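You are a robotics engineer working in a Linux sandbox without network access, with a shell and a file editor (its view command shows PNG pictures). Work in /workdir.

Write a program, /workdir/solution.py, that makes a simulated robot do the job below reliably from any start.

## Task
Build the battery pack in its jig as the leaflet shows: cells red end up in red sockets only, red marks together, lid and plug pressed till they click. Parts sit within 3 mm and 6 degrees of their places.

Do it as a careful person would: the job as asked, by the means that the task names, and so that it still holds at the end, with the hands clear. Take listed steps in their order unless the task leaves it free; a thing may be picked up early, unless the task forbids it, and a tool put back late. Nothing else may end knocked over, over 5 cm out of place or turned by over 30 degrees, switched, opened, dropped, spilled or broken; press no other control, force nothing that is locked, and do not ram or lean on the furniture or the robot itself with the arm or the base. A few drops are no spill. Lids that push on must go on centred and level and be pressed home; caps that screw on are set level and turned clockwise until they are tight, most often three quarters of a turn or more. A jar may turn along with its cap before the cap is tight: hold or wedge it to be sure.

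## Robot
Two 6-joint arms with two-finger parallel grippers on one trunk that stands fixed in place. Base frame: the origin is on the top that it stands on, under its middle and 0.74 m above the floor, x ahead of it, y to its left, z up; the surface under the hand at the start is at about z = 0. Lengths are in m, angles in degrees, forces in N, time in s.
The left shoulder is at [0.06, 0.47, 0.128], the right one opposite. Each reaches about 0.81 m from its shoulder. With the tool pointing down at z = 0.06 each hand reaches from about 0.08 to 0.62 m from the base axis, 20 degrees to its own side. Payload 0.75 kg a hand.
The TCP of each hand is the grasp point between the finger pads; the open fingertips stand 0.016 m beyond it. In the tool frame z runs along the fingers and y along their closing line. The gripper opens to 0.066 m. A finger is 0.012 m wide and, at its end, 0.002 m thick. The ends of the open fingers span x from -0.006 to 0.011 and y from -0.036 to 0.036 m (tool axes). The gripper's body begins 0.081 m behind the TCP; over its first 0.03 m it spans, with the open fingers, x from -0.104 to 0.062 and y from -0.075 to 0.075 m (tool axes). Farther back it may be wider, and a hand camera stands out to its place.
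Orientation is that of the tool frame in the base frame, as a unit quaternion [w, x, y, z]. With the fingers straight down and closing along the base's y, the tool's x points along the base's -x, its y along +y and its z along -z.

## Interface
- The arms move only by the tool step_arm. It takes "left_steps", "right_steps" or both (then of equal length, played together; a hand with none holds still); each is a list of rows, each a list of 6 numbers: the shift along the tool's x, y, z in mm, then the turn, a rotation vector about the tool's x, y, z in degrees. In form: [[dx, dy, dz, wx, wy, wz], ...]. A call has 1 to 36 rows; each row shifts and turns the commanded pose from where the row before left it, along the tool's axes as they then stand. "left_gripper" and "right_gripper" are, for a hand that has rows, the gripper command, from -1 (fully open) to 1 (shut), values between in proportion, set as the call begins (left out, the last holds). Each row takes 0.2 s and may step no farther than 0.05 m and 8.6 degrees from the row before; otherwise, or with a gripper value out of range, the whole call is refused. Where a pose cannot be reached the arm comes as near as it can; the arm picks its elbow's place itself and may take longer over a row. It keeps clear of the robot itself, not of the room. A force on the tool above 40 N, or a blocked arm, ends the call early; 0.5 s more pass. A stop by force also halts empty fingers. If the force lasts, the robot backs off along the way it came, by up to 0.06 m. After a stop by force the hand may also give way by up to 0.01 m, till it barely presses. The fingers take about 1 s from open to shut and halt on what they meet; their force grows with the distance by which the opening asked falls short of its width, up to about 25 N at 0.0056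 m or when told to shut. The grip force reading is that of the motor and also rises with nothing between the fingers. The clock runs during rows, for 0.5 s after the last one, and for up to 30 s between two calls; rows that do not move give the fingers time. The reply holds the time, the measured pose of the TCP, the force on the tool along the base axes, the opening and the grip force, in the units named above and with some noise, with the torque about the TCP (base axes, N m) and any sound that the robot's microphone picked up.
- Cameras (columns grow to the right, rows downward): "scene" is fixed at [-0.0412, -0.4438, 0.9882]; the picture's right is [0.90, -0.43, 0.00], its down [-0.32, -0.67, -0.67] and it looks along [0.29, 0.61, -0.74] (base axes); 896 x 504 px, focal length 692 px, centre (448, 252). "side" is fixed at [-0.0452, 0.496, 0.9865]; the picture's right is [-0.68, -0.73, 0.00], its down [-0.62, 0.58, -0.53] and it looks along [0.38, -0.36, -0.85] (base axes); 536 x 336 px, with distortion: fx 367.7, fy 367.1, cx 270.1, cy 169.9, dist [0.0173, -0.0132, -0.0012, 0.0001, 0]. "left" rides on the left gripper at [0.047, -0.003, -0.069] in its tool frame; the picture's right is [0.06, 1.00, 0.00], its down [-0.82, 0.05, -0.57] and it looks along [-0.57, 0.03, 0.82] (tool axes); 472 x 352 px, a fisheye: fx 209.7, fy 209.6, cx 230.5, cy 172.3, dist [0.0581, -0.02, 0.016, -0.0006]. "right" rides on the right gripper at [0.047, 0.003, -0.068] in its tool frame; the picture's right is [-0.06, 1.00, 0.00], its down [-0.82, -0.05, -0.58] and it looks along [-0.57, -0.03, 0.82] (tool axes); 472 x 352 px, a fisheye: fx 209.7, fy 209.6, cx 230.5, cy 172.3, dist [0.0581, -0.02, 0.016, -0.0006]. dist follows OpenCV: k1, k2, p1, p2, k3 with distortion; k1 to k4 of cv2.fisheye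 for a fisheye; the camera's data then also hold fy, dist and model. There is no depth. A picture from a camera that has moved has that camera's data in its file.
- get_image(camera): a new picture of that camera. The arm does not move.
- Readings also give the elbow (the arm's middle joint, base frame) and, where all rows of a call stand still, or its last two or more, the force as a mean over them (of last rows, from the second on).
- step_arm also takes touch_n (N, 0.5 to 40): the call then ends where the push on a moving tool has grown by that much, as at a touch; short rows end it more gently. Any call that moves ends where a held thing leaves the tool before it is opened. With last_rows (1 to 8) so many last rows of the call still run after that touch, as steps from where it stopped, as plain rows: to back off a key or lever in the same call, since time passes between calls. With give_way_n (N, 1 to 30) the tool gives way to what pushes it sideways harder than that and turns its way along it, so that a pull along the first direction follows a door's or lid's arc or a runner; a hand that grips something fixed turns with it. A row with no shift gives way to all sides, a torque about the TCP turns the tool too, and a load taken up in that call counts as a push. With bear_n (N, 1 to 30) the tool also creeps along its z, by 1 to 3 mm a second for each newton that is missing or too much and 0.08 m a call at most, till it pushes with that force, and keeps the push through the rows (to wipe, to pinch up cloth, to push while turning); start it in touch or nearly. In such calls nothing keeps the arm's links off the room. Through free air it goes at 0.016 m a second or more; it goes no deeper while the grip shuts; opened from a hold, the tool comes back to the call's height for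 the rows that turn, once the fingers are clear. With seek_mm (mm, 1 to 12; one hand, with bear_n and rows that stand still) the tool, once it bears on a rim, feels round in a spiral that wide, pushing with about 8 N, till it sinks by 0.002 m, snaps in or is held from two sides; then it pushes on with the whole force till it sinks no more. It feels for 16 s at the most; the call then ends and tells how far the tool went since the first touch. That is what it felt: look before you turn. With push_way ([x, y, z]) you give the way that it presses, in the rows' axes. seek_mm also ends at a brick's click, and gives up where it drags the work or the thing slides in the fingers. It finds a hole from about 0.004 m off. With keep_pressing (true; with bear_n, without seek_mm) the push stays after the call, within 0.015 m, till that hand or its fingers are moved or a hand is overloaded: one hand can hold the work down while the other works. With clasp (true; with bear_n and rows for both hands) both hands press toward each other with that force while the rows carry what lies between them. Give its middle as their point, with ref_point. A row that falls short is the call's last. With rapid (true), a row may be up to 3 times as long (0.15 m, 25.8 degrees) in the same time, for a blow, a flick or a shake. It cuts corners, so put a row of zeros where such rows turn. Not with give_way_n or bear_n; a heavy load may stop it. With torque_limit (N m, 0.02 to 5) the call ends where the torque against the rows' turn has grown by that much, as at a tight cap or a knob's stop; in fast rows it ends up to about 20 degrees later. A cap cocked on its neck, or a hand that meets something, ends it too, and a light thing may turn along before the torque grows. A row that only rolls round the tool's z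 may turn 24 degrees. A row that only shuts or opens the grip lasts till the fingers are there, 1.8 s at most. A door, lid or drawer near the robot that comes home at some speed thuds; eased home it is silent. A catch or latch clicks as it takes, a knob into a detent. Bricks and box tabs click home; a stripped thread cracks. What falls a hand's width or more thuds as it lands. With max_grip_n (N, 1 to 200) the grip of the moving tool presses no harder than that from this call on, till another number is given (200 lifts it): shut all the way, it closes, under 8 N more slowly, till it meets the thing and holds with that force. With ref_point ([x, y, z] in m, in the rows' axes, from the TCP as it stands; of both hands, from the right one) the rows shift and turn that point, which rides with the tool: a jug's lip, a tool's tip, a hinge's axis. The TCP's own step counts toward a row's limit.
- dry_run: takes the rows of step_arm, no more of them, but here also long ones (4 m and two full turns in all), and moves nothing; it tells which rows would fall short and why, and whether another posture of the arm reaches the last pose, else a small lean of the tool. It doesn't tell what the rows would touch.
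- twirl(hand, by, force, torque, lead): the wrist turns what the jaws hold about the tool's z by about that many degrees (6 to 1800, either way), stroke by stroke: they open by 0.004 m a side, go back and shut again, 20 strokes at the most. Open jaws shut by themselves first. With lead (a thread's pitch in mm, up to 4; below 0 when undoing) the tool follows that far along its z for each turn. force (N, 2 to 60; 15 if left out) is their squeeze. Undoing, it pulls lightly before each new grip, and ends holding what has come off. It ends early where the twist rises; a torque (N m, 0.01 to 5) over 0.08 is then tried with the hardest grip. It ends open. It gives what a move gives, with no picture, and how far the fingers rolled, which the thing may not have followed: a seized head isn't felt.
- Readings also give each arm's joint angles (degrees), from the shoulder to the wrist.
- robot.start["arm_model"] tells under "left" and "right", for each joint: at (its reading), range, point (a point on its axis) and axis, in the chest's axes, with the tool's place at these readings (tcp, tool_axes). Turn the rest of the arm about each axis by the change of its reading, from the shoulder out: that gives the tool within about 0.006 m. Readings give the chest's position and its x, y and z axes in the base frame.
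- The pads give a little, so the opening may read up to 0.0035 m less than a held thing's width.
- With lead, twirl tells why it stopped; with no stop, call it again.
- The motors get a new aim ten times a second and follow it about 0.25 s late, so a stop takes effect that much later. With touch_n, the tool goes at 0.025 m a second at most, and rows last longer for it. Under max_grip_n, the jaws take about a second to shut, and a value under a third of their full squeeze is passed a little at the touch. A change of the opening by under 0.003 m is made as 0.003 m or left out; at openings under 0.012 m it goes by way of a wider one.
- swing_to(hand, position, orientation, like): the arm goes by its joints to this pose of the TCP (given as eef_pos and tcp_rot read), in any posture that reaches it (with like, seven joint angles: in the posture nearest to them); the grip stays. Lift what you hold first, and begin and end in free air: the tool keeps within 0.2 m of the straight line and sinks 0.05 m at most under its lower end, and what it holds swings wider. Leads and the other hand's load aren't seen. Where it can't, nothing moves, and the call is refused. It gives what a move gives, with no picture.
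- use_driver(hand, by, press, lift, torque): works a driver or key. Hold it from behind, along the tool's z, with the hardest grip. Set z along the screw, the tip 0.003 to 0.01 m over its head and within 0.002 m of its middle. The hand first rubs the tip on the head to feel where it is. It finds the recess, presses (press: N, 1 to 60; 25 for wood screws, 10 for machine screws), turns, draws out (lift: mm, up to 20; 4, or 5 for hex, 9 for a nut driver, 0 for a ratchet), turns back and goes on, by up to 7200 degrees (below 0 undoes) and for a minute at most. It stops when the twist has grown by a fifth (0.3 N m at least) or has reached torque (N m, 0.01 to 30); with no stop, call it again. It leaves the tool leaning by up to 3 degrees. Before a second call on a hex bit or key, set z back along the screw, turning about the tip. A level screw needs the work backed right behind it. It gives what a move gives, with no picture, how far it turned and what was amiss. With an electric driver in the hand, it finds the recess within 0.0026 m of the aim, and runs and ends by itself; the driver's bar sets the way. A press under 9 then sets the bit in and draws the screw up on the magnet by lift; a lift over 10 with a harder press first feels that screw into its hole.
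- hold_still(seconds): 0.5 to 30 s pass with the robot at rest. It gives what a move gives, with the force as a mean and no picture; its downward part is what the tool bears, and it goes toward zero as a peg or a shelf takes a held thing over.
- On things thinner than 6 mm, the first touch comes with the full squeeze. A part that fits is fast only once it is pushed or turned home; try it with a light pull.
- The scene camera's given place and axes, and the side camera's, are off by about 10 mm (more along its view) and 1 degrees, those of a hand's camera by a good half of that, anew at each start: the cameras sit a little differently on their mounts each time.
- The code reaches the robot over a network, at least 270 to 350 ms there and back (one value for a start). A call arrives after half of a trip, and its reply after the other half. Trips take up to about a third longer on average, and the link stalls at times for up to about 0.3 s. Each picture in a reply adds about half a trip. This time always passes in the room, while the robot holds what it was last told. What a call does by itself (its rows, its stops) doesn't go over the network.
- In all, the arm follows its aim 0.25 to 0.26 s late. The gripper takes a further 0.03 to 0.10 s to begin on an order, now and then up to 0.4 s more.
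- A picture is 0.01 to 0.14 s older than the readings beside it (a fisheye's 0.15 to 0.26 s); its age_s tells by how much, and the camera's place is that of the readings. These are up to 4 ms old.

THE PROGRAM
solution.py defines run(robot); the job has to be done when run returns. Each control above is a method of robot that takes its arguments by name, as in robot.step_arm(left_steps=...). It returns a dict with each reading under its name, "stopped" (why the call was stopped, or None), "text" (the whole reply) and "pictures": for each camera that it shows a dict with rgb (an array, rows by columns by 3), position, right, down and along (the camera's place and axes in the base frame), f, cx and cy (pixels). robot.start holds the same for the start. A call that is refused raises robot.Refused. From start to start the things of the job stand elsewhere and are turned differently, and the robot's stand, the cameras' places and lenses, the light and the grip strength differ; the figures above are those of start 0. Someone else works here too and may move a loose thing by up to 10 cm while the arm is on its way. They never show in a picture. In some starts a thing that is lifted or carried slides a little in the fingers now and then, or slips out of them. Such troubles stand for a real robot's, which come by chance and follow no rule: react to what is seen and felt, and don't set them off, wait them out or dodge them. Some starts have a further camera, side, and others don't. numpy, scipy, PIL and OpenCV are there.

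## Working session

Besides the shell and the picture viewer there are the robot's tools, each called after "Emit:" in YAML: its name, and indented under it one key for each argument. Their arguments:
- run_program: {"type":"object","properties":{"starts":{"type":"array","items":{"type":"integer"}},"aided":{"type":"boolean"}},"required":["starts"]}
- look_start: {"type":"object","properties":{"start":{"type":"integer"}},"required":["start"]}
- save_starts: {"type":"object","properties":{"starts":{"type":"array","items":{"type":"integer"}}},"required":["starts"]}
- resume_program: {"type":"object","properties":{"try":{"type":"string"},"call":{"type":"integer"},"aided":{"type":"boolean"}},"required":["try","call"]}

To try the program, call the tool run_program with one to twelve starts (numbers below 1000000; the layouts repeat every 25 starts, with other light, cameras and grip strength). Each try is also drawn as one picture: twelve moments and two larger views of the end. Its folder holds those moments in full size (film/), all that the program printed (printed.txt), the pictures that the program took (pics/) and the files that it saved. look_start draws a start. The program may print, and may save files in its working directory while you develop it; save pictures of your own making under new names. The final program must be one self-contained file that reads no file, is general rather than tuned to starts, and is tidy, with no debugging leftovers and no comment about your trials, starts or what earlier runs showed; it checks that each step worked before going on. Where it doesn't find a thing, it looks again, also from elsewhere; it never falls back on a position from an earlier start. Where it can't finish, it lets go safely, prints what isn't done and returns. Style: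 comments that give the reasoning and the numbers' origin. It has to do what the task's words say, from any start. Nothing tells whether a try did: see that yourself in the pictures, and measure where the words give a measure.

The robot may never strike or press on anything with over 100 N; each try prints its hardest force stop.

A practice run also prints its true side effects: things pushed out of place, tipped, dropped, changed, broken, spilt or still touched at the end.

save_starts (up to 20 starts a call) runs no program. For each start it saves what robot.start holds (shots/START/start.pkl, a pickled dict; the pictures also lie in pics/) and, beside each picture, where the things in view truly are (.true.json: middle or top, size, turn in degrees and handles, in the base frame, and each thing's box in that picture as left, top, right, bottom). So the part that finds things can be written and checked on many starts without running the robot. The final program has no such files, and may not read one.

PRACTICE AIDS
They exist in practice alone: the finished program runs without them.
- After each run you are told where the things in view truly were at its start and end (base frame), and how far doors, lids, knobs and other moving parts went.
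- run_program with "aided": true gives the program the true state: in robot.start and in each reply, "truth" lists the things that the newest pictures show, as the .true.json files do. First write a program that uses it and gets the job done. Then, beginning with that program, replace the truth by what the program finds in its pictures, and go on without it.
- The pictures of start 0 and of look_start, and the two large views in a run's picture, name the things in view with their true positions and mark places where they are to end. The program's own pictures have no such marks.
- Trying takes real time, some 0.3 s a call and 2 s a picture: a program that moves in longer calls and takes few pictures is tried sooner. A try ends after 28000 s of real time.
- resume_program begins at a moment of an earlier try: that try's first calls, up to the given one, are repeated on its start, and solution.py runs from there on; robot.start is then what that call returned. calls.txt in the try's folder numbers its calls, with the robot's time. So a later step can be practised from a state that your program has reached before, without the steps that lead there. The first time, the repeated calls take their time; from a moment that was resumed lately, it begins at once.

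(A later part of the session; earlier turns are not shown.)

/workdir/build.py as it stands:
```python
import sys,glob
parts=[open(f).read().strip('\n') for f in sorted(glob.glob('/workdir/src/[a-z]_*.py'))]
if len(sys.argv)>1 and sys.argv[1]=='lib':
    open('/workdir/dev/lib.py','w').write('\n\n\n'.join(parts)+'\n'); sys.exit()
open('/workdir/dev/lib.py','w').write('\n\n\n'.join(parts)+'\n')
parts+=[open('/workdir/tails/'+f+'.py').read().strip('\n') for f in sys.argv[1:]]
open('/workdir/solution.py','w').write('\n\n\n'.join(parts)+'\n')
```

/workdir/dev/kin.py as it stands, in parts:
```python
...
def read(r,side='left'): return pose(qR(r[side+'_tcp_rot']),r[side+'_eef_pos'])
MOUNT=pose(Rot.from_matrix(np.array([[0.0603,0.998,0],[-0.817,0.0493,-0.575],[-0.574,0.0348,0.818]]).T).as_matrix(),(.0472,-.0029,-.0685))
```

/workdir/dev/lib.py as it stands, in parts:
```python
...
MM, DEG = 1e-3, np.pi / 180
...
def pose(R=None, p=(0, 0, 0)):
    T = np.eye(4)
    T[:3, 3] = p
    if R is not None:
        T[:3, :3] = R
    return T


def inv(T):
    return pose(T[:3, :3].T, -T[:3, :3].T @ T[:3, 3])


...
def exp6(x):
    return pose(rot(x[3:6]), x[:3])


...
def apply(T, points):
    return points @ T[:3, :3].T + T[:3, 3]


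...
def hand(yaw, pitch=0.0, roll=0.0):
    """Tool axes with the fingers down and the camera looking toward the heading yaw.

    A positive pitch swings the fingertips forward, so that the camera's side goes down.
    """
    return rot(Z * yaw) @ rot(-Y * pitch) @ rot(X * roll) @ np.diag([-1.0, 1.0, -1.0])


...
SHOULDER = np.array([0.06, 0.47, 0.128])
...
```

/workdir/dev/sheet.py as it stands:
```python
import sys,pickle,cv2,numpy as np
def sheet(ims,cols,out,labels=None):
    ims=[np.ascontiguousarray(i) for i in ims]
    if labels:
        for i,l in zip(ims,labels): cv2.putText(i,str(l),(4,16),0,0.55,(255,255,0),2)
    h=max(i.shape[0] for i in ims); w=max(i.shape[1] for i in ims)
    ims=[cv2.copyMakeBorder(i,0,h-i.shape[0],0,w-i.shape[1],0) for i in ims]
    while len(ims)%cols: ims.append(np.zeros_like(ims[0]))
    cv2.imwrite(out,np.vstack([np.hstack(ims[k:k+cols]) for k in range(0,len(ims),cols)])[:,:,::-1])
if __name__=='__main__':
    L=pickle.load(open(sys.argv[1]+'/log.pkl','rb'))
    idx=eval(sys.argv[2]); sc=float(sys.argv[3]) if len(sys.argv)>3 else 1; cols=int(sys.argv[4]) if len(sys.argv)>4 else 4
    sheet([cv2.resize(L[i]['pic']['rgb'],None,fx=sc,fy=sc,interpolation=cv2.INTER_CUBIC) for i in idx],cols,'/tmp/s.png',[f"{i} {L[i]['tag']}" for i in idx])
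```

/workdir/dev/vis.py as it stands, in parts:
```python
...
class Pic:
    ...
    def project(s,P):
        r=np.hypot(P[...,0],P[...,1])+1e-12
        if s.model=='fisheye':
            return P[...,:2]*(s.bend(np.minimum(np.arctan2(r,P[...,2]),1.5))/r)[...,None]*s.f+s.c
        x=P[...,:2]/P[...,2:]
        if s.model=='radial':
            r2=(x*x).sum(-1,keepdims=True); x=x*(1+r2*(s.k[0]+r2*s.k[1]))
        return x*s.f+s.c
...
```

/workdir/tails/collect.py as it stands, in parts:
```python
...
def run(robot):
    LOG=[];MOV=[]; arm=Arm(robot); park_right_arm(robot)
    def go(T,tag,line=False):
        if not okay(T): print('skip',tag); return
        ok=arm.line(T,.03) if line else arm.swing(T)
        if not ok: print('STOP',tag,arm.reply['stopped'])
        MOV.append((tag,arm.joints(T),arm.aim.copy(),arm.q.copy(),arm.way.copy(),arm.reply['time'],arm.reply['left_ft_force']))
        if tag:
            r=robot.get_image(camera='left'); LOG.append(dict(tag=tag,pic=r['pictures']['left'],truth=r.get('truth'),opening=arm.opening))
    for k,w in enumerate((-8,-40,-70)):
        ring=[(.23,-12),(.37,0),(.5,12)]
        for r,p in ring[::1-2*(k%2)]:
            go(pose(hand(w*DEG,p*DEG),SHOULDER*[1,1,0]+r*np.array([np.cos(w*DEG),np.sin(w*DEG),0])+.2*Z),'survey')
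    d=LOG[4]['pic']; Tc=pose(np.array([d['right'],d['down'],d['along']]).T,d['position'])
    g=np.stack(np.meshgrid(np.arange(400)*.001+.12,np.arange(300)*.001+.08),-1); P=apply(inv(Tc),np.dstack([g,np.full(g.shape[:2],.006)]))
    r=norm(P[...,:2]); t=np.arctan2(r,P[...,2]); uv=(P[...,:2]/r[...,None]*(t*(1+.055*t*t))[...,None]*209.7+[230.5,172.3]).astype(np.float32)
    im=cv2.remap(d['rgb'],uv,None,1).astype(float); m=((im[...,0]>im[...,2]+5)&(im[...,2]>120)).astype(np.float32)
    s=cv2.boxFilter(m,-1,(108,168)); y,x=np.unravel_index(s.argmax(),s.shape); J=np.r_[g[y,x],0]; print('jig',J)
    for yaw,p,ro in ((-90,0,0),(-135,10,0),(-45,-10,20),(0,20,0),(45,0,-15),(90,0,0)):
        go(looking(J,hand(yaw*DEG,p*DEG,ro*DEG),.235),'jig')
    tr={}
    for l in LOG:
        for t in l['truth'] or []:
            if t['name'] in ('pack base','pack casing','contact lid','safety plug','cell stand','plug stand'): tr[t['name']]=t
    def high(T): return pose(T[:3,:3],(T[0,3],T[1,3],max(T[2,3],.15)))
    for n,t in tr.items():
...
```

Emit:
run_program:
  starts: [14,21]
  aided: true

```text
start 14: the program ran to its end; ended at 114 s after 59 calls; force stops 0; side effects: none; picture: runs/008_start14/film.png
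truly, at the start (base frame, m): pack base middle [0.43, -0.062, 0.043], turned -13.0 degrees; pack cell middle [0.123, 0.305, 0.035], turned 135.0 degrees; pack cell middle [0.209, 0.435, 0.04], turned -86.0 degrees; pack cell middle [0.261, 0.438, 0.04], turned -86.0 degrees; pack cell middle [0.264, 0.39, 0.04], turned -86.0 degrees; pack cell middle [0.382, 0.283, 0.035], turned -21.0 degrees; pack cell middle [0.313, 0.442, 0.04], turned -86.0 degrees; pack casing middle [0.399, 0.123, 0.035], turned -146.0 degrees; contact lid middle [0.231, 0.032, 0.01], turned -74.0 degrees; safety plug middle [0.417, 0.499, 0.007], turned 1.0 degrees; flight camera middle [0.325, -0.141, 0.013], turned -78.0 degrees; flight controller middle [0.255, -0.14, 0.005], turned -104.0 degrees; speed controller middle [0.175, -0.14, 0.005], turned -82.0 degrees; click-in battery middle [0.415, -0.17, 0.015], turned -95.0 degrees; cell stand middle [0.263, 0.414, 0.011], turned -86.0 degrees; plug stand middle [0.385, 0.375, 0.007], turned -90.0 degrees
truly, at the end (base frame, m): pack base middle [0.43, -0.062, 0.043], turned -13.0 degrees; pack cell middle [0.123, 0.305, 0.035], turned 135.0 degrees; pack cell middle [0.209, 0.435, 0.04], turned -86.0 degrees; pack cell middle [0.261, 0.438, 0.04], turned -86.0 degrees; pack cell middle [0.264, 0.39, 0.04], turned -86.0 degrees; pack cell middle [0.382, 0.283, 0.035], turned -21.0 degrees; pack cell middle [0.313, 0.442, 0.04], turned -86.0 degrees; pack casing middle [0.399, 0.123, 0.035], turned -146.0 degrees; contact lid middle [0.231, 0.032, 0.01], turned -74.0 degrees; safety plug middle [0.417, 0.499, 0.007], turned 1.0 degrees; plug stand middle [0.385, 0.375, 0.007], turned -90.0 degrees; cell stand middle [0.263, 0.414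, 0.011], turned -86.0 degrees; motor arm middle [0.287, -0.273, 0.018], turned -89.0 degrees; motor arm middle [0.358, -0.273, 0.018], turned -86.0 degrees; leaflet middle [0.579, 0.215, 0.133], turned -90.0 degrees; motor arm middle [0.215, -0.273, 0.018], turned -93.0 degrees
jig [0.498 0.126 0.   ]
skip jig
skip jig
skip jig
skip jig
29 113.4

start 21: the program ran to its end; ended at 117 s after 66 calls; force stops 0; side effects: none; picture: runs/008_start21/film.png
truly, at the start (base frame, m): pack base middle [0.478, 0.08, 0.043], turned 162.0 degrees; pack cell middle [0.206, 0.159, 0.035], turned 147.0 degrees; pack cell middle [0.298, 0.414, 0.04], turned -90.0 degrees; pack cell middle [0.215, 0.419, 0.035], turned -104.0 degrees; pack cell middle [0.35, 0.366, 0.04], turned -90.0 degrees; pack cell middle [0.443, 0.346, 0.035], turned -35.0 degrees; pack cell middle [0.402, 0.414, 0.04], turned -90.0 degrees; pack casing middle [0.222, 0.257, 0.035], turned 128.0 degrees; contact lid middle [0.358, -0.001, 0.01], turned -83.0 degrees; safety plug middle [0.499, 0.481, 0.007], turned 101.0 degrees; motor arm middle [0.387, -0.273, 0.018], turned -89.0 degrees; motor arm middle [0.458, -0.273, 0.018], turned -86.0 degrees; motor arm middle [0.315, -0.273, 0.018], turned -93.0 degrees; cell stand middle [0.35, 0.39, 0.011], turned -90.0 degrees; leaflet middle [0.679, -0.505, 0.133], turned -90.0 degrees; motor arm middle [0.252, -0.273, 0.018], turned -88.0 degrees
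truly, at the end (base frame, m): pack base middle [0.478, 0.08, 0.043], turned 162.0 degrees; pack cell middle [0.206, 0.159, 0.035], turned 147.0 degrees; pack cell middle [0.298, 0.414, 0.04], turned -90.0 degrees; pack cell middle [0.215, 0.419, 0.035], turned -104.0 degrees; pack cell middle [0.35, 0.366, 0.04], turned -90.0 degrees; pack cell middle [0.443, 0.346, 0.035], turned -35.0 degrees; pack cell middle [0.402, 0.414, 0.04], turned -90.0 degrees; pack casing middle [0.222, 0.257, 0.035], turned 128.0 degrees; contact lid middle [0.358, -0.001, 0.01], turned -83.0 degrees; safety plug middle [0.499, 0.481, 0.007], turned 101.0 degrees; plug stand middle [0.485, 0.375, 0.007], turned -90.0 degrees; cell stand middle [0.35, 0.39, 0.011], turned -90.0 degrees; motor arm middle [0.387, -0.273, 0.018], turned -89.0 degrees; motor arm middle [0.458, -0.273, 0.018], turned -86.0 degrees; motor arm middle [0.315, -0.273, 0.018], turned -93.0 degrees; leaflet middle [0.669, 0.2, 0.133], turned -87.0 degrees
jig [0.37 0.2  0.  ]
33 116.6
```

```bash
ls /workdir/runs
```

```text
003_start19
004_start0
005_start0
006_start0
006_start12
006_start14
006_start2
006_start5
006_start9
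007_start9
008_start14
008_start21
```

```bash
cd /workdir/dev; cat > sh2.py <<'EOF'
import sys,pickle,cv2
from sheet import sheet
L=pickle.load(open(sys.argv[1]+'/log.pkl','rb'))['log']
idx=eval(sys.argv[2]); sc=float(sys.argv[3]) if len(sys.argv)>3 else 1; cols=int(sys.argv[4]) if len(sys.argv)>4 else 4
idx=[i for i in idx if i<len(L)]
sheet([cv2.resize(L[i]['pic']['rgb'],None,fx=sc,fy=sc,interpolation=cv2.INTER_AREA if sc<1 else cv2.INTER_CUBIC) for i in idx],cols,'/tmp/s.png',[f"{i} {L[i]['tag']}" for i in idx])
EOF
python sh2.py runs/008_start21 "range(15)" .7 5
```

```text
(no output)
```

View /tmp/s.png

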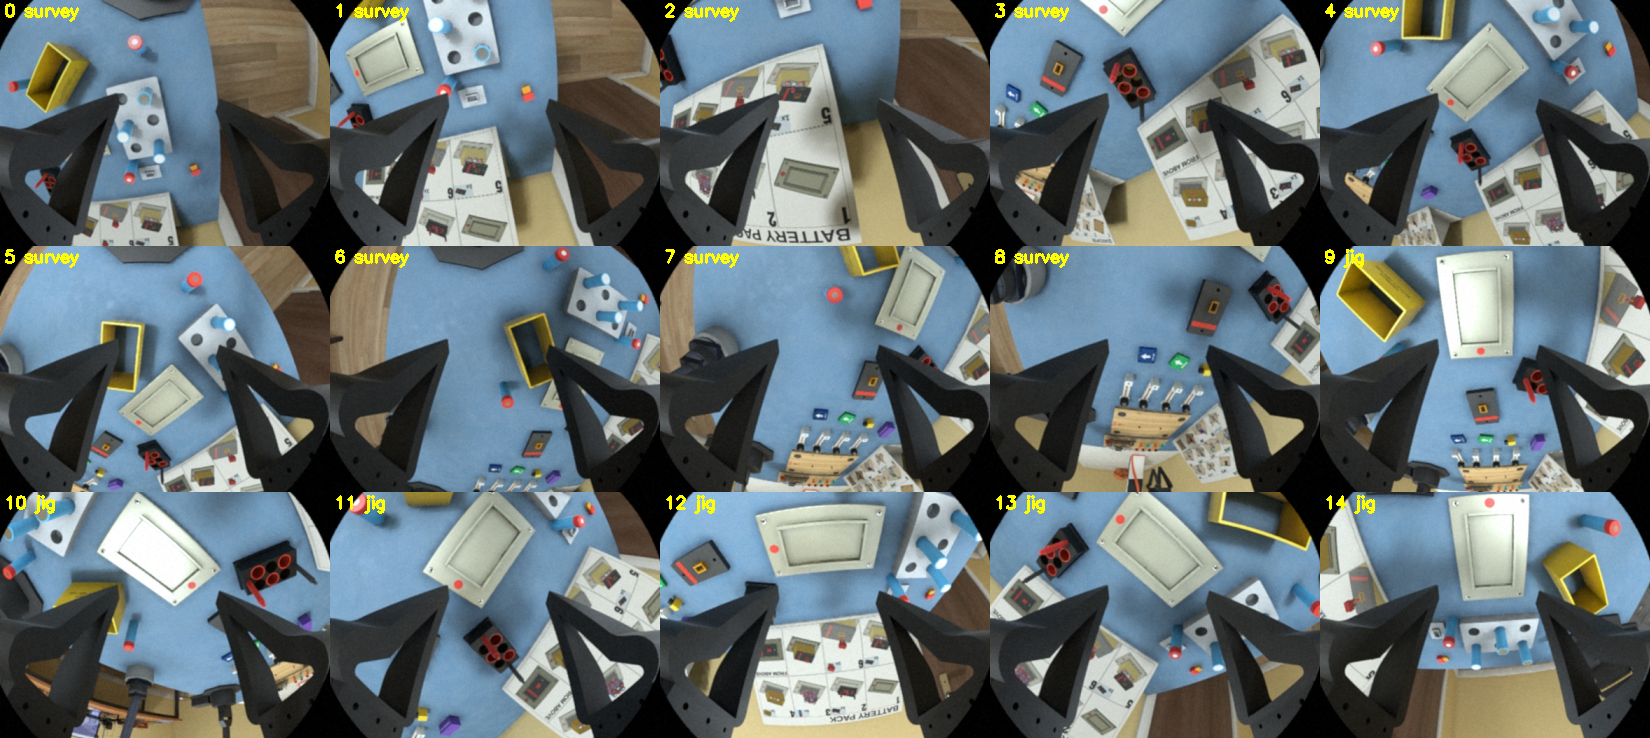

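```bash
cd /workdir && python - <<'EOF'
s=open('tails/collect.py').read()
a=s.index("    for k,w in enumerate"); b=s.index("    d=LOG[4]")
s=s[:a]+'''    for w,r,p in ((-5,.2,-12),(-5,.33,-5),(-15,.44,0),(-38,.5,10),(-40,.37,0),(-45,.22,-12),(-72,.24,-10),(-72,.38,0),(-62,.5,10)):
        go(pose(hand(w*DEG,p*DEG),SHOULDER*[1,1,0]+r*np.array([np.cos(w*DEG),np.sin(w*DEG),0])+.2*Z),'survey')
'''+s[b:]
s=s.replace("np.arange(400)*.001+.12","np.arange(300)*.001+.15").replace("s=cv2.boxFilter(m,-1,(108,168))","s=cv2.boxFilter(m,-1,(108,168),borderType=0)")
open('tails/collect.py','w').write(s)
EOF
python build.py collect
```

```text
(no output)
```

Emit:
run_program:
  starts: [2,5,6,7,9,11,12,15,19,39]
  aided: true

```text
start 2: the program ran to its end; ended at 125 s after 66 calls; force stops 0; side effects: none; picture: runs/009_start2/film.png
truly, at the start (base frame, m): pack base middle [0.256, 0.06, 0.043], turned 160.0 degrees; pack cell middle [0.173, 0.225, 0.035], turned 0.0 degrees; pack cell middle [0.298, 0.414, 0.04], turned -90.0 degrees; pack cell middle [0.458, 0.461, 0.035], turned -119.0 degrees; pack cell middle [0.35, 0.366, 0.04], turned -90.0 degrees; pack cell middle [0.514, 0.25, 0.035], turned -168.0 degrees; pack cell middle [0.402, 0.414, 0.04], turned -90.0 degrees; pack casing middle [0.485, -0.018, 0.035], turned 13.0 degrees; contact lid middle [0.37, 0.028, 0.01], turned -87.0 degrees; safety plug middle [0.496, 0.325, 0.007], turned 179.0 degrees; cell stand middle [0.35, 0.39, 0.011], turned -90.0 degrees; motor arm middle [0.387, -0.273, 0.018], turned -89.0 degrees; motor arm middle [0.458, -0.273, 0.018], turned -86.0 degrees; motor arm middle [0.315, -0.273, 0.018], turned -93.0 degrees; leaflet middle [0.679, -0.505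, 0.133], turned -90.0 degrees; motor arm middle [0.252, -0.273, 0.018], turned -88.0 degrees
truly, at the end (base frame, m): pack base middle [0.256, 0.06, 0.043], turned 160.0 degrees; pack cell middle [0.173, 0.225, 0.035], turned 0.0 degrees; pack cell middle [0.298, 0.414, 0.04], turned -90.0 degrees; pack cell middle [0.458, 0.461, 0.035], turned -119.0 degrees; pack cell middle [0.35, 0.366, 0.04], turned -90.0 degrees; pack cell middle [0.514, 0.25, 0.035], turned -168.0 degrees; pack cell middle [0.402, 0.414, 0.04], turned -90.0 degrees; pack casing middle [0.485, -0.018, 0.035], turned 13.0 degrees; contact lid middle [0.37, 0.028, 0.01], turned -87.0 degrees; safety plug middle [0.496, 0.325, 0.007], turned 179.0 degrees; plug stand middle [0.485, 0.375, 0.007], turned -90.0 degrees; cell stand middle [0.35, 0.39, 0.011], turned -90.0 degrees; motor arm middle [0.387, -0.273, 0.018], turned -89.0 degrees; motor arm middle [0.458, -0.273, 0.018], turned -86.0 degrees; motor arm middle [0.315, -0.273, 0.018], turned -93.0 degrees; leaflet middle [0.679, 0.215, 0.133], turned -90.0 degrees
jig [0.347 0.215 0.   ]
33 123.8

start 5: the program ran to its end; ended at 124 s after 66 calls; force stops 0; side effects: none; picture: runs/009_start5/film.png
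truly, at the start (base frame, m): pack base middle [0.146, 0.098, 0.043], turned -53.0 degrees; pack cell middle [0.258, 0.182, 0.035], turned 70.0 degrees; pack cell middle [0.274, 0.387, 0.04], turned -83.0 degrees; pack cell middle [0.255, 0.486, 0.035], turned 128.0 degrees; pack cell middle [0.331, 0.346, 0.04], turned -83.0 degrees; pack cell middle [0.455, 0.257, 0.035], turned 68.0 degrees; pack cell middle [0.377, 0.4, 0.04], turned -83.0 degrees; pack casing middle [0.488, 0.09, 0.035], turned 30.0 degrees; contact lid middle [0.274, 0.027, 0.01], turned -73.0 degrees; safety plug middle [0.517, 0.427, 0.007], turned -140.0 degrees; motor arm middle [0.387, -0.273, 0.018], turned -89.0 degrees; motor arm middle [0.458, -0.273, 0.018], turned -86.0 degrees; motor arm middle [0.315, -0.273, 0.018], turned -93.0 degrees; leaflet middle [0.679, -0.505, 0.133], turned -90.0 degrees; motor arm middle [0.252, -0.273, 0.018], turned -88.0 degrees; cell stand middle [0.328, 0.37, 0.011], turned -83.0 degrees
truly, at the end (base frame, m): pack base middle [0.146, 0.098, 0.043], turned -53.0 degrees; pack cell middle [0.258, 0.182, 0.035], turned 70.0 degrees; pack cell middle [0.274, 0.387, 0.04], turned -83.0 degrees; pack cell middle [0.255, 0.486, 0.035], turned 128.0 degrees; pack cell middle [0.331, 0.346, 0.04], turned -83.0 degrees; pack cell middle [0.455, 0.257, 0.035], turned 68.0 degrees; pack cell middle [0.377, 0.4, 0.04], turned -83.0 degrees; pack casing middle [0.488, 0.09, 0.035], turned 30.0 degrees; contact lid middle [0.274, 0.027, 0.01], turned -73.0 degrees; safety plug middle [0.517, 0.427, 0.007], turned -140.0 degrees; plug stand middle [0.485, 0.375, 0.007], turned -90.0 degrees; cell stand middle [0.328, 0.37, 0.011], turned -83.0 degrees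; motor arm middle [0.387, -0.273, 0.018], turned -89.0 degrees; motor arm middle [0.458, -0.273, 0.018], turned -86.0 degrees; motor arm middle [0.315, -0.273, 0.018], turned -93.0 degrees; leaflet middle [0.679, -0.505, 0.133], turned -90.0 degrees
jig [0.367 0.213 0.   ]
33 123.0

start 6: the program ran to its end; ended at 123 s after 66 calls; force stops 0; side effects: none; picture: runs/009_start6/film.png
truly, at the start (base frame, m): pack base middle [0.217, 0.248, 0.043], turned 83.0 degrees; pack cell middle [0.284, 0.3, 0.035], turned -9.0 degrees; pack cell middle [0.267, 0.424, 0.04], turned -81.0 degrees; pack cell middle [0.318, 0.432, 0.04], turned -81.0 degrees; pack cell middle [0.325, 0.385, 0.04], turned -81.0 degrees; pack cell middle [0.475, 0.223, 0.035], turned -158.0 degrees; pack cell middle [0.369, 0.44, 0.04], turned -81.0 degrees; pack casing middle [0.478, -0.037, 0.035], turned 107.0 degrees; contact lid middle [0.264, 0.025, 0.01], turned -124.0 degrees; safety plug middle [0.474, 0.391, 0.012], turned -19.0 degrees; motor arm middle [0.387, -0.273, 0.018], turned -89.0 degrees; motor arm middle [0.458, -0.273, 0.018], turned -86.0 degrees; motor arm middle [0.315, -0.273, 0.018], turned -93.0 degrees; cell stand middle [0.322, 0.409, 0.011], turned -81.0 degrees; leaflet middle [0.679, -0.505, 0.133], turned -90.0 degrees; motor arm middle [0.252, -0.273, 0.018], turned -88.0 degrees
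truly, at the end (base frame, m): pack base middle [0.217, 0.248, 0.043], turned 83.0 degrees; pack cell middle [0.284, 0.3, 0.035], turned -9.0 degrees; pack cell middle [0.267, 0.424, 0.04], turned -81.0 degrees; pack cell middle [0.318, 0.432, 0.04], turned -81.0 degrees; pack cell middle [0.325, 0.385, 0.04], turned -81.0 degrees; pack cell middle [0.475, 0.223, 0.035], turned -158.0 degrees; pack cell middle [0.369, 0.44, 0.04], turned -81.0 degrees; pack casing middle [0.478, -0.037, 0.035], turned 107.0 degrees; contact lid middle [0.264, 0.025, 0.01], turned -124.0 degrees; safety plug middle [0.474, 0.391, 0.012], turned -19.0 degrees; plug stand middle [0.498, 0.391, 0.007], turned -94.0 degrees; cell stand middle [0.322, 0.409, 0.011], turned -81.0 degrees; motor arm middle [0.387, -0.273, 0.018], turned -89.0 degrees; motor arm middle [0.458, -0.273, 0.018], turned -86.0 degrees; motor arm middle [0.315, -0.273, 0.018], turned -93.0 degrees; leaflet middle [0.679, -0.505, 0.133], turned -90.0 degrees
jig [0.361 0.215 0.   ]
33 122.2

start 7: the program ran to its end; ended at 117 s after 66 calls; force stops 0; side effects: none; picture: runs/009_start7/film.png
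truly, at the start (base frame, m): pack base middle [0.312, 0.074, 0.043], turned -178.0 degrees; pack cell middle [0.251, 0.182, 0.035], turned 1.0 degrees; pack cell middle [0.282, 0.423, 0.04], turned -88.0 degrees; pack cell middle [0.339, 0.493, 0.035], turned -108.0 degrees; pack cell middle [0.336, 0.377, 0.04], turned -88.0 degrees; pack cell middle [0.494, 0.234, 0.035], turned -8.0 degrees; pack cell middle [0.386, 0.427, 0.04], turned -88.0 degrees; pack casing middle [0.481, 0.124, 0.035], turned -118.0 degrees; contact lid middle [0.323, -0.039, 0.01], turned -112.0 degrees; safety plug middle [0.415, 0.299, 0.015], turned -23.0 degrees; motor arm middle [0.387, -0.273, 0.018], turned -89.0 degrees; motor arm middle [0.458, -0.273, 0.018], turned -86.0 degrees; motor arm middle [0.315, -0.273, 0.018], turned -93.0 degrees; leaflet middle [0.679, -0.505, 0.133], turned -90.0 degrees; motor arm middle [0.252, -0.273, 0.018], turned -88.0 degrees; cell stand middle [0.335, 0.401, 0.011], turned -88.0 degrees
truly, at the end (base frame, m): pack base middle [0.312, 0.074, 0.043], turned -178.0 degrees; pack cell middle [0.251, 0.182, 0.035], turned 1.0 degrees; pack cell middle [0.282, 0.423, 0.04], turned -88.0 degrees; pack cell middle [0.339, 0.493, 0.035], turned -108.0 degrees; pack cell middle [0.336, 0.377, 0.04], turned -88.0 degrees; pack cell middle [0.494, 0.234, 0.035], turned -8.0 degrees; pack cell middle [0.386, 0.427, 0.04], turned -88.0 degrees; pack casing middle [0.481, 0.124, 0.035], turned -118.0 degrees; contact lid middle [0.323, -0.039, 0.01], turned -112.0 degrees; safety plug middle [0.415, 0.299, 0.015], turned -23.0 degrees; plug stand middle [0.485, 0.375, 0.007], turned -90.0 degrees; cell stand middle [0.335, 0.401, 0.011], turned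 -88.0 degrees; motor arm middle [0.387, -0.273, 0.018], turned -89.0 degrees; motor arm middle [0.458, -0.273, 0.018], turned -86.0 degrees; motor arm middle [0.315, -0.273, 0.018], turned -93.0 degrees; leaflet middle [0.652, 0.185, 0.133], turned -90.0 degrees
jig [0.378 0.225 0.   ]
33 116.4

start 9: the program ran to its end; ended at 119 s after 66 calls; force stops 0; side effects: none; picture: runs/009_start9/film.png
truly, at the start (base frame, m): pack base middle [0.455, 0.191, 0.043], turned 122.0 degrees; pack cell middle [0.212, 0.281, 0.035], turned -117.0 degrees; pack cell middle [0.209, 0.39, 0.04], turned -88.0 degrees; pack cell middle [0.188, 0.459, 0.035], turned -37.0 degrees; pack cell middle [0.263, 0.344, 0.04], turned -88.0 degrees; pack cell middle [0.472, 0.305, 0.035], turned 98.0 degrees; pack cell middle [0.313, 0.394, 0.04], turned -88.0 degrees; pack casing middle [0.131, 0.132, 0.035], turned 107.0 degrees; contact lid middle [0.433, -0.033, 0.01], turned -114.0 degrees; safety plug middle [0.423, 0.39, 0.013], turned -40.0 degrees; leaflet middle [0.629, -0.505, 0.133], turned -90.0 degrees; motor arm middle [0.408, -0.273, 0.018], turned -86.0 degrees; motor arm middle [0.337, -0.273, 0.018], turned -89.0 degrees; cell stand middle [0.262, 0.368, 0.011], turned -88.0 degrees; motor arm middle [0.265, -0.273, 0.018], turned -93.0 degrees; plug stand middle [0.437, 0.367, 0.007], turned -98.0 degrees
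truly, at the end (base frame, m): pack base middle [0.455, 0.191, 0.043], turned 122.0 degrees; pack cell middle [0.212, 0.281, 0.035], turned -117.0 degrees; pack cell middle [0.209, 0.39, 0.04], turned -88.0 degrees; pack cell middle [0.188, 0.459, 0.035], turned -37.0 degrees; pack cell middle [0.263, 0.344, 0.04], turned -88.0 degrees; pack cell middle [0.472, 0.305, 0.035], turned 98.0 degrees; pack cell middle [0.313, 0.394, 0.04], turned -88.0 degrees; pack casing middle [0.131, 0.132, 0.035], turned 107.0 degrees; contact lid middle [0.433, -0.033, 0.01], turned -114.0 degrees; safety plug middle [0.423, 0.39, 0.013], turned -40.0 degrees; plug stand middle [0.437, 0.367, 0.007], turned -98.0 degrees; cell stand middle [0.262, 0.368, 0.011], turned -88.0 degrees; leaflet middle [0.629, -0.505, 0.133], turned -90.0 degrees; motor arm middle [0.408, -0.273, 0.018], turned -86.0 degrees; motor arm middle [0.337, -0.273, 0.018], turned -89.0 degrees; leaflet middle [0.629, 0.196, 0.133], turned -90.0 degrees
jig [0.335 0.245 0.   ]
33 117.9

start 11: the program ran to its end; ended at 124 s after 67 calls; force stops 0; side effects: none; picture: runs/009_start11/film.png
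truly, at the start (base frame, m): pack base middle [0.111, 0.176, 0.043], turned -62.0 degrees; pack cell middle [0.089, 0.268, 0.035], turned -95.0 degrees; pack cell middle [0.208, 0.398, 0.04], turned -91.0 degrees; pack cell middle [0.361, 0.468, 0.035], turned 89.0 degrees; pack cell middle [0.259, 0.349, 0.04], turned -91.0 degrees; pack cell middle [0.388, 0.29, 0.035], turned 164.0 degrees; pack cell middle [0.312, 0.397, 0.04], turned -91.0 degrees; pack casing middle [0.398, 0.201, 0.035], turned 51.0 degrees; contact lid middle [0.288, 0.028, 0.01], turned 100.0 degrees; safety plug middle [0.446, 0.31, 0.007], turned 169.0 degrees; leaflet middle [0.579, -0.505, 0.133], turned -90.0 degrees; motor arm middle [0.358, -0.273, 0.018], turned -86.0 degrees; motor arm middle [0.287, -0.273, 0.018], turned -89.0 degrees; cell stand middle [0.26, 0.373, 0.011], turned -91.0 degrees; plug stand middle [0.385, 0.375, 0.007], turned -90.0 degrees; motor arm middle [0.215, -0.273, 0.018], turned -93.0 degrees
truly, at the end (base frame, m): pack base middle [0.111, 0.176, 0.043], turned -62.0 degrees; pack cell middle [0.089, 0.268, 0.035], turned -95.0 degrees; pack cell middle [0.208, 0.398, 0.04], turned -91.0 degrees; pack cell middle [0.361, 0.468, 0.035], turned 89.0 degrees; pack cell middle [0.259, 0.349, 0.04], turned -91.0 degrees; pack cell middle [0.388, 0.29, 0.035], turned 164.0 degrees; pack cell middle [0.312, 0.397, 0.04], turned -91.0 degrees; pack casing middle [0.398, 0.201, 0.035], turned 51.0 degrees; contact lid middle [0.288, 0.028, 0.01], turned 100.0 degrees; safety plug middle [0.446, 0.31, 0.007], turned 169.0 degrees; plug stand middle [0.385, 0.375, 0.007], turned -90.0 degrees; cell stand middle [0.26, 0.373, 0.011], turned -91.0 degrees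; leaflet middle [0.579, -0.505, 0.133], turned -90.0 degrees; leaflet middle [0.577, 0.28, 0.133], turned -90.0 degrees; motor arm middle [0.358, -0.273, 0.018], turned -86.0 degrees; motor arm middle [0.287, -0.273, 0.018], turned -89.0 degrees
jig [0.26  0.232 0.   ]
33 123.7

start 12: the program ran to its end; ended at 115 s after 66 calls; force stops 0; side effects: none; picture: runs/009_start12/film.png
truly, at the start (base frame, m): pack base middle [0.203, 0.035, 0.043], turned -70.0 degrees; pack cell middle [0.157, 0.321, 0.035], turned -100.0 degrees; pack cell middle [0.249, 0.392, 0.04], turned -76.0 degrees; pack cell middle [0.441, 0.495, 0.035], turned -75.0 degrees; pack cell middle [0.311, 0.357, 0.04], turned -76.0 degrees; pack cell middle [0.464, 0.282, 0.035], turned -75.0 degrees; pack cell middle [0.35, 0.416, 0.04], turned -76.0 degrees; pack casing middle [0.221, 0.172, 0.035], turned -68.0 degrees; contact lid middle [0.461, 0.02, 0.01], turned -52.0 degrees; safety plug middle [0.465, 0.382, 0.012], turned 150.0 degrees; motor arm middle [0.387, -0.273, 0.018], turned -89.0 degrees; motor arm middle [0.458, -0.273, 0.018], turned -86.0 degrees; motor arm middle [0.315, -0.273, 0.018], turned -93.0 degrees; leaflet middle [0.679, -0.505, 0.133], turned -90.0 degrees; motor arm middle [0.252, -0.273, 0.018], turned -88.0 degrees; cell stand middle [0.306, 0.381, 0.011], turned -76.0 degrees
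truly, at the end (base frame, m): pack base middle [0.203, 0.035, 0.043], turned -70.0 degrees; pack cell middle [0.157, 0.321, 0.035], turned -100.0 degrees; pack cell middle [0.249, 0.392, 0.04], turned -76.0 degrees; pack cell middle [0.441, 0.495, 0.035], turned -75.0 degrees; pack cell middle [0.311, 0.357, 0.04], turned -76.0 degrees; pack cell middle [0.464, 0.282, 0.035], turned -75.0 degrees; pack cell middle [0.35, 0.416, 0.04], turned -76.0 degrees; pack casing middle [0.221, 0.172, 0.035], turned -68.0 degrees; contact lid middle [0.461, 0.02, 0.01], turned -52.0 degrees; safety plug middle [0.465, 0.382, 0.012], turned 150.0 degrees; plug stand middle [0.44, 0.379, 0.007], turned -95.0 degrees; cell stand middle [0.306, 0.381, 0.011], turned -76.0 degrees; leaflet middle [0.656, 0.288, 0.133], turned -93.0 degrees; motor arm middle [0.387, -0.273, 0.018], turned -89.0 degrees; motor arm middle [0.458, -0.273, 0.018], turned -86.0 degrees; motor arm middle [0.315, -0.273, 0.018], turned -93.0 degrees
jig [0.373 0.21  0.   ]
33 114.3

start 15: the program ran to its end; ended at 126 s after 65 calls; force stops 0; side effects: none; picture: runs/009_start15/film.png
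truly, at the start (base frame, m): pack base middle [0.199, 0.189, 0.043], turned 2.0 degrees; pack cell middle [0.226, 0.272, 0.035], turned -152.0 degrees; pack cell middle [0.298, 0.414, 0.04], turned -90.0 degrees; pack cell middle [0.388, 0.503, 0.035], turned 122.0 degrees; pack cell middle [0.35, 0.366, 0.04], turned -90.0 degrees; pack cell middle [0.499, 0.271, 0.035], turned -112.0 degrees; pack cell middle [0.402, 0.414, 0.04], turned -90.0 degrees; pack casing middle [0.482, -0.044, 0.035], turned -36.0 degrees; contact lid middle [0.327, 0.005, 0.01], turned -87.0 degrees; safety plug middle [0.523, 0.389, 0.011], turned 97.0 degrees; speed controller middle [0.275, -0.14, 0.005], turned -82.0 degrees; flight controller middle [0.355, -0.14, 0.005], turned -104.0 degrees; cell stand middle [0.35, 0.39, 0.011], turned -90.0 degrees; flight camera middle [0.425, -0.141, 0.013], turned -78.0 degrees; plug stand middle [0.493, 0.393, 0.007], turned -61.0 degrees; click-in battery middle [0.515, -0.17, 0.015], turned -95.0 degrees
truly, at the end (base frame, m): pack base middle [0.199, 0.189, 0.043], turned 2.0 degrees; pack cell middle [0.226, 0.272, 0.035], turned -152.0 degrees; pack cell middle [0.298, 0.414, 0.04], turned -90.0 degrees; pack cell middle [0.388, 0.503, 0.035], turned 122.0 degrees; pack cell middle [0.35, 0.366, 0.04], turned -90.0 degrees; pack cell middle [0.499, 0.271, 0.035], turned -112.0 degrees; pack cell middle [0.402, 0.414, 0.04], turned -90.0 degrees; pack casing middle [0.482, -0.044, 0.035], turned -36.0 degrees; contact lid middle [0.327, 0.005, 0.01], turned -87.0 degrees; safety plug middle [0.523, 0.389, 0.011], turned 97.0 degrees; plug stand middle [0.493, 0.393, 0.007], turned -61.0 degrees; cell stand middle [0.35,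 0.39, 0.011], turned -90.0 degrees; motor arm middle [0.315, -0.273, 0.018], turned -93.0 degrees; motor arm middle [0.252, -0.273, 0.018], turned -88.0 degrees; motor arm middle [0.387, -0.273, 0.018], turned -89.0 degrees; leaflet middle [0.68, 0.224, 0.133], turned -90.0 degrees
jig [0.354 0.218 0.   ]
32 125.7

start 19: the program ran to its end; ended at 117 s after 61 calls; force stops 0; side effects: none; picture: runs/009_start19/film.png
truly, at the start (base frame, m): pack base middle [0.142, 0.039, 0.043], turned 100.0 degrees; pack cell middle [0.202, 0.299, 0.035], turned -177.0 degrees; pack cell middle [0.283, 0.412, 0.04], turned -80.0 degrees; pack cell middle [0.473, 0.504, 0.035], turned -121.0 degrees; pack cell middle [0.343, 0.375, 0.04], turned -80.0 degrees; pack cell middle [0.394, 0.384, 0.04], turned -80.0 degrees; pack cell middle [0.386, 0.431, 0.04], turned -80.0 degrees; pack casing middle [0.237, 0.099, 0.035], turned -98.0 degrees; contact lid middle [0.383, 0.013, 0.01], turned 77.0 degrees; safety plug middle [0.468, 0.432, 0.007], turned -109.0 degrees; speed controller middle [0.275, -0.14, 0.005], turned -82.0 degrees; flight controller middle [0.355, -0.14, 0.005], turned -104.0 degrees; flight camera middle [0.425, -0.141, 0.013], turned -78.0 degrees; cell stand middle [0.339, 0.398, 0.011], turned -80.0 degrees; click-in battery middle [0.515, -0.17, 0.015], turned -95.0 degrees; motor arm middle [0.315, -0.273, 0.018], turned -93.0 degrees
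truly, at the end (base frame, m): pack base middle [0.142, 0.039, 0.043], turned 100.0 degrees; pack cell middle [0.202, 0.299, 0.035], turned -177.0 degrees; pack cell middle [0.283, 0.412, 0.04], turned -80.0 degrees; pack cell middle [0.473, 0.504, 0.035], turned -121.0 degrees; pack cell middle [0.343, 0.375, 0.04], turned -80.0 degrees; pack cell middle [0.394, 0.384, 0.04], turned -80.0 degrees; pack cell middle [0.386, 0.431, 0.04], turned -80.0 degrees; pack casing middle [0.237, 0.099, 0.035], turned -98.0 degrees; contact lid middle [0.383, 0.013, 0.01], turned 77.0 degrees; safety plug middle [0.468, 0.432, 0.007], turned -109.0 degrees; plug stand middle [0.485, 0.375, 0.007], turned -90.0 degrees; cell stand middle [0.339, 0.398, 0.011], turned -80.0 degrees; leaflet middle [0.622, 0.183, 0.133], turned -91.0 degrees; motor arm middle [0.315, -0.273, 0.018], turned -93.0 degrees; motor arm middle [0.387, -0.273, 0.018], turned -89.0 degrees; motor arm middle [0.252, -0.273, 0.018], turned -88.0 degrees
jig [0.368 0.199 0.   ]
30 116.4

start 39: the program ran to its end; ended at 129 s after 67 calls; force stops 0; side effects: none; picture: runs/009_start39/film.png
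truly, at the start (base frame, m): pack base middle [0.43, -0.062, 0.043], turned -13.0 degrees; pack cell middle [0.123, 0.305, 0.035], turned 135.0 degrees; pack cell middle [0.209, 0.435, 0.04], turned -86.0 degrees; pack cell middle [0.261, 0.438, 0.04], turned -86.0 degrees; pack cell middle [0.264, 0.39, 0.04], turned -86.0 degrees; pack cell middle [0.382, 0.283, 0.035], turned -21.0 degrees; pack cell middle [0.313, 0.442, 0.04], turned -86.0 degrees; pack casing middle [0.399, 0.123, 0.035], turned -146.0 degrees; contact lid middle [0.231, 0.032, 0.01], turned -74.0 degrees; safety plug middle [0.417, 0.499, 0.007], turned 1.0 degrees; plug stand middle [0.385, 0.375, 0.007], turned -90.0 degrees; flight camera middle [0.325, -0.141, 0.013], turned -78.0 degrees; flight controller middle [0.255, -0.14, 0.005], turned -104.0 degrees; cell stand middle [0.263, 0.414, 0.011], turned -86.0 degrees; speed controller middle [0.175, -0.14, 0.005], turned -82.0 degrees; click-in battery middle [0.415, -0.17, 0.015], turned -95.0 degrees
truly, at the end (base frame, m): pack base middle [0.43, -0.062, 0.043], turned -13.0 degrees; pack cell middle [0.123, 0.305, 0.035], turned 135.0 degrees; pack cell middle [0.209, 0.435, 0.04], turned -86.0 degrees; pack cell middle [0.261, 0.438, 0.04], turned -86.0 degrees; pack cell middle [0.264, 0.39, 0.04], turned -86.0 degrees; pack cell middle [0.382, 0.283, 0.035], turned -21.0 degrees; pack cell middle [0.313, 0.442, 0.04], turned -86.0 degrees; pack casing middle [0.399, 0.123, 0.035], turned -146.0 degrees; contact lid middle [0.231, 0.032, 0.01], turned -74.0 degrees; safety plug middle [0.417, 0.499, 0.007], turned 1.0 degrees; plug stand middle [0.385, 0.375, 0.007], turned -90.0 degrees; cell stand middle [0.263, 0.414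, 0.011], turned -86.0 degrees; motor arm middle [0.287, -0.273, 0.018], turned -89.0 degrees; motor arm middle [0.358, -0.273, 0.018], turned -86.0 degrees; leaflet middle [0.579, 0.215, 0.133], turned -90.0 degrees; motor arm middle [0.215, -0.273, 0.018], turned -93.0 degrees
jig [0.265 0.196 0.   ]
33 128.0
```

```bash
ls /workdir/runs
```

```text
003_start19
004_start0
005_start0
006_start0
006_start12
006_start14
006_start2
006_start5
006_start9
007_start9
008_start14
008_start21
009_start11
009_start12
009_start15
009_start19
009_start2
009_start39
009_start5
009_start6
009_start7
009_start9
```

```bash
cd /workdir/dev
python - <<'EOF'
import pickle,cv2,numpy as np
from sheet import sheet
ims=[];lab=[]
for st in (2,5,6,7,9,11,12,15,19,39):
    L=pickle.load(open(f'runs/009_start{st}/log.pkl','rb'))['log']
    out=[]
    for l in L[:15:2]:
        im=l['pic']['rgb'][:120,60:410].reshape(-1,3).astype(float); m=(im[:,2]>im[:,0]+15)
        out.append(tuple(int(v) for v in np.median(im[m],0)))
    print(st,out)
    ims.append(L[4]['pic']['rgb'][:220]); ims.append(L[1]['pic']['rgb'][:220]); lab+=[st,st]
sheet(ims,4,'/tmp/s.png',lab)
EOF
```

```text
2 [(137, 166, 191), (116, 144, 166), (123, 150, 174), (146, 177, 203), (148, 177, 202), (138, 167, 192), (136, 164, 188), (142, 170, 194)]
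5 [(146, 182, 206), (113, 145, 164), (124, 156, 177), (151, 189, 214), (141, 176, 199), (122, 154, 174), (148, 185, 208), (152, 189, 214)]
6 [(148, 185, 206), (122, 153, 169), (145, 179, 198), (139, 174, 193), (131, 163, 180), (130, 163, 180), (131, 164, 182), (146, 182, 202)]
7 [(156, 188, 210), (146, 175, 197), (152, 182, 205), (158, 191, 214), (173, 208, 232), (143, 169, 189), (145, 173, 195), (155, 184, 205)]
9 [(124, 153, 177), (124, 153, 176), (139, 170, 195), (144, 177, 204), (142, 175, 201), (112, 140, 161), (139, 170, 196), (123, 150, 171)]
11 [(158, 194, 212), (138, 168, 183), (127, 156, 170), (160, 196, 214), (153, 186, 202), (151, 184, 199), (157, 192, 209), (141, 170, 184)]
12 [(207, 240, 252), (184, 212, 222), (181, 211, 220), (198, 230, 242), (201, 232, 243), (198, 227, 237), (199, 231, 243), (183, 210, 220)]
15 [(134, 163, 176), (122, 148, 160), (126, 152, 165), (136, 165, 179), (136, 164, 176), (118, 144, 156), (126, 152, 164), (138, 166, 179)]
19 [(114, 147, 169), (99, 128, 148), (109, 140, 160), (113, 147, 170), (128, 165, 188), (108, 140, 161), (101, 133, 152), (112, 144, 165)]
39 [(124, 159, 181), (115, 148, 168), (128, 163, 185), (133, 170, 193), (126, 161, 182), (126, 161, 182), (122, 157, 179), (130, 167, 189)]
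```

View /tmp/s.png

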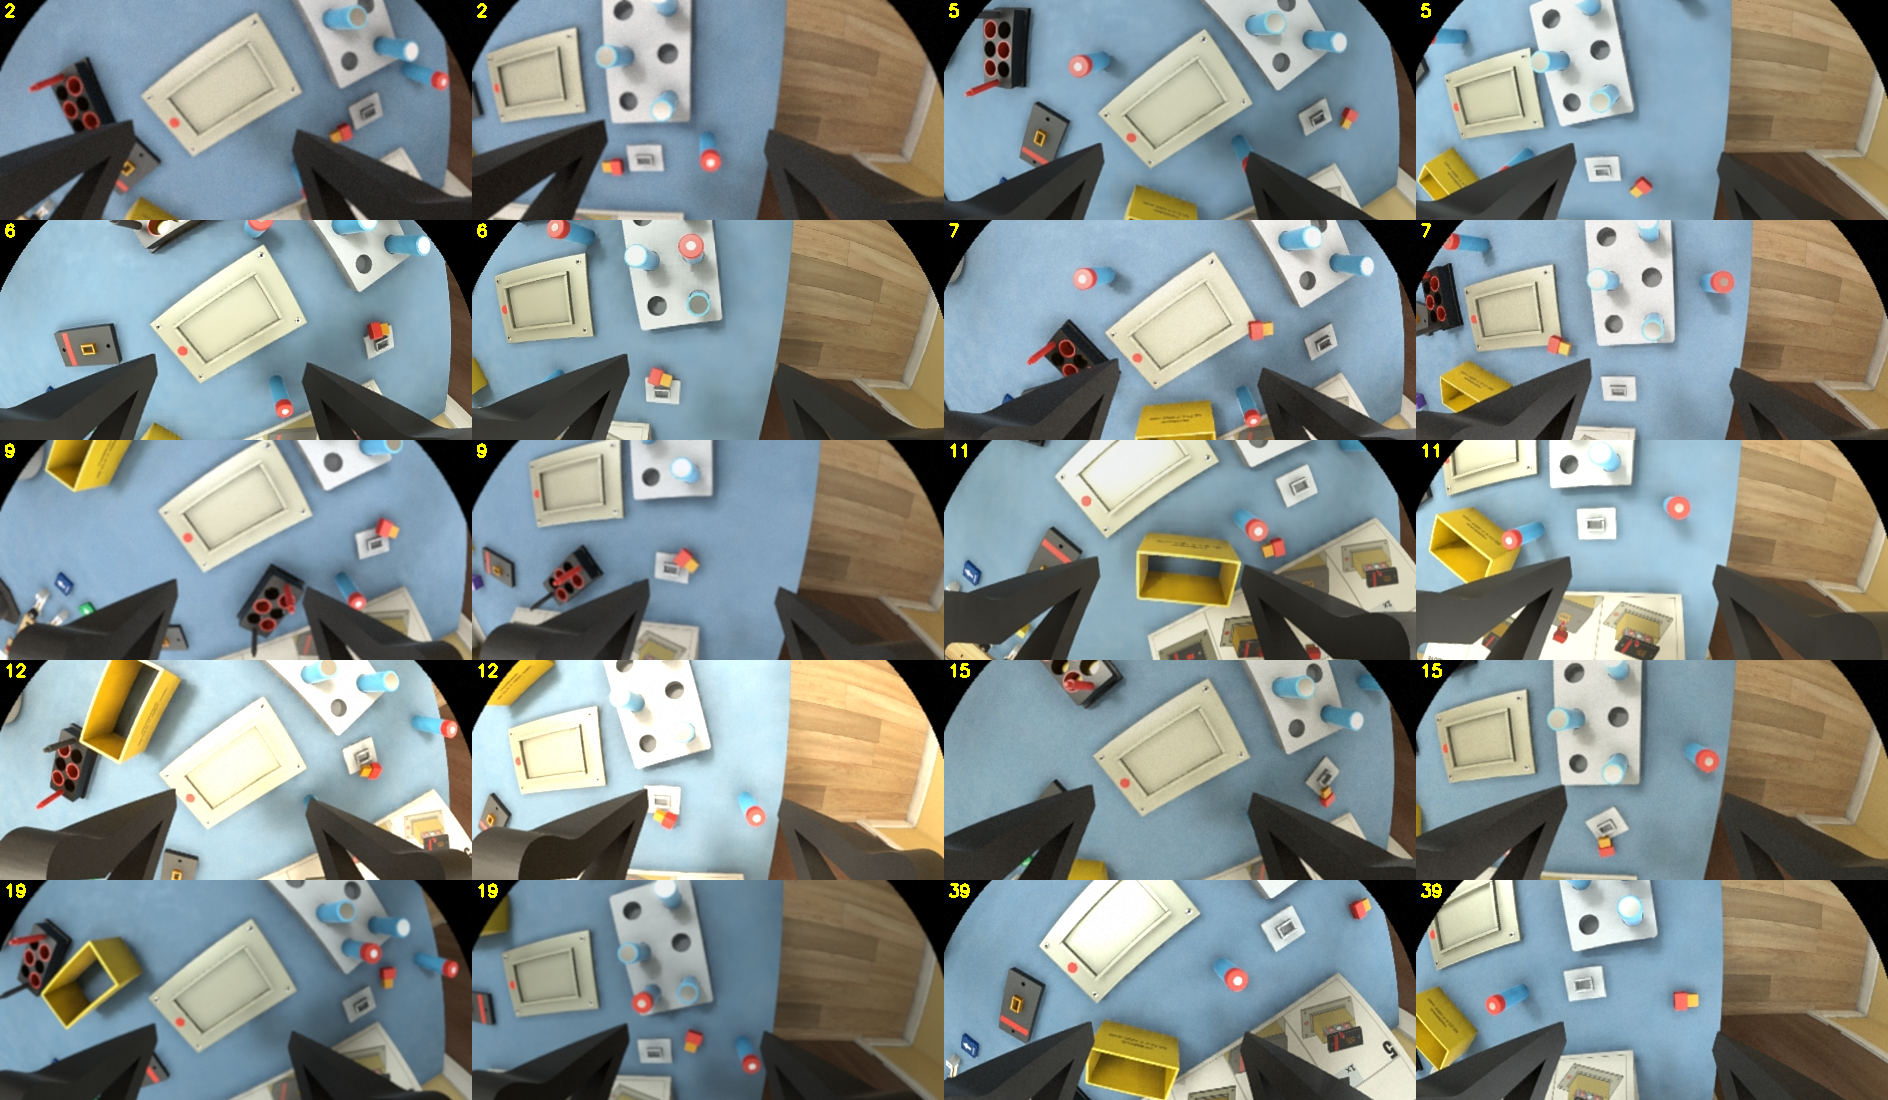

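```bash
cd /workdir/dev; python - <<'EOF'
from kin import *; import pickle
from sheet import sheet
U=np.array([1e3]*3+[57.3]*3)
M0={2:[5.07,2.16,12.38,-0.06,1.76,-2.43],9:[-6.34,-1.41,-12.58,-0.44,0.56,-1.09]}
ims=[]
RIM=np.array([(-2,0,15.5),(8.5,0,15.5),(8.8,1.8,15.5),(14.9,15,-15),(17,24,-24),(17,45,-30),(17,75,-35),(-10,75,-75),(-45,6,-62),(-19.2,5,-35),(-2,0,15.5)])
for st in M0:
    S=[(Pic(l['pic']),l['read']['left_opening']) for l in pickle.load(open(f'runs/006_start{st}/log.pkl','rb')) if l['tag'].startswith('fing')]
    S.sort(key=lambda s:s[1]); C=MOUNT@exp6(M0[st]/U)
    for p,op in (S[0],S[len(S)//3],S[-1]):
        im=(255*(p.rgb/255.)**.6).astype(np.uint8)
        for s in (-1,1):
            P=np.vstack([np.linspace(a,b,8) for a,b in zip(RIM,RIM[1:])])*MM; P[:,1]=s*(P[:,1]+op/2)
            cv2.polylines(im,[np.round(p.project(apply(inv(C),P))).astype(np.int32)],True,(0,255,0),1)
        ims.append(im)
sheet(ims,3,'/tmp/s.png')
EOF
```

```text
(no output)
```

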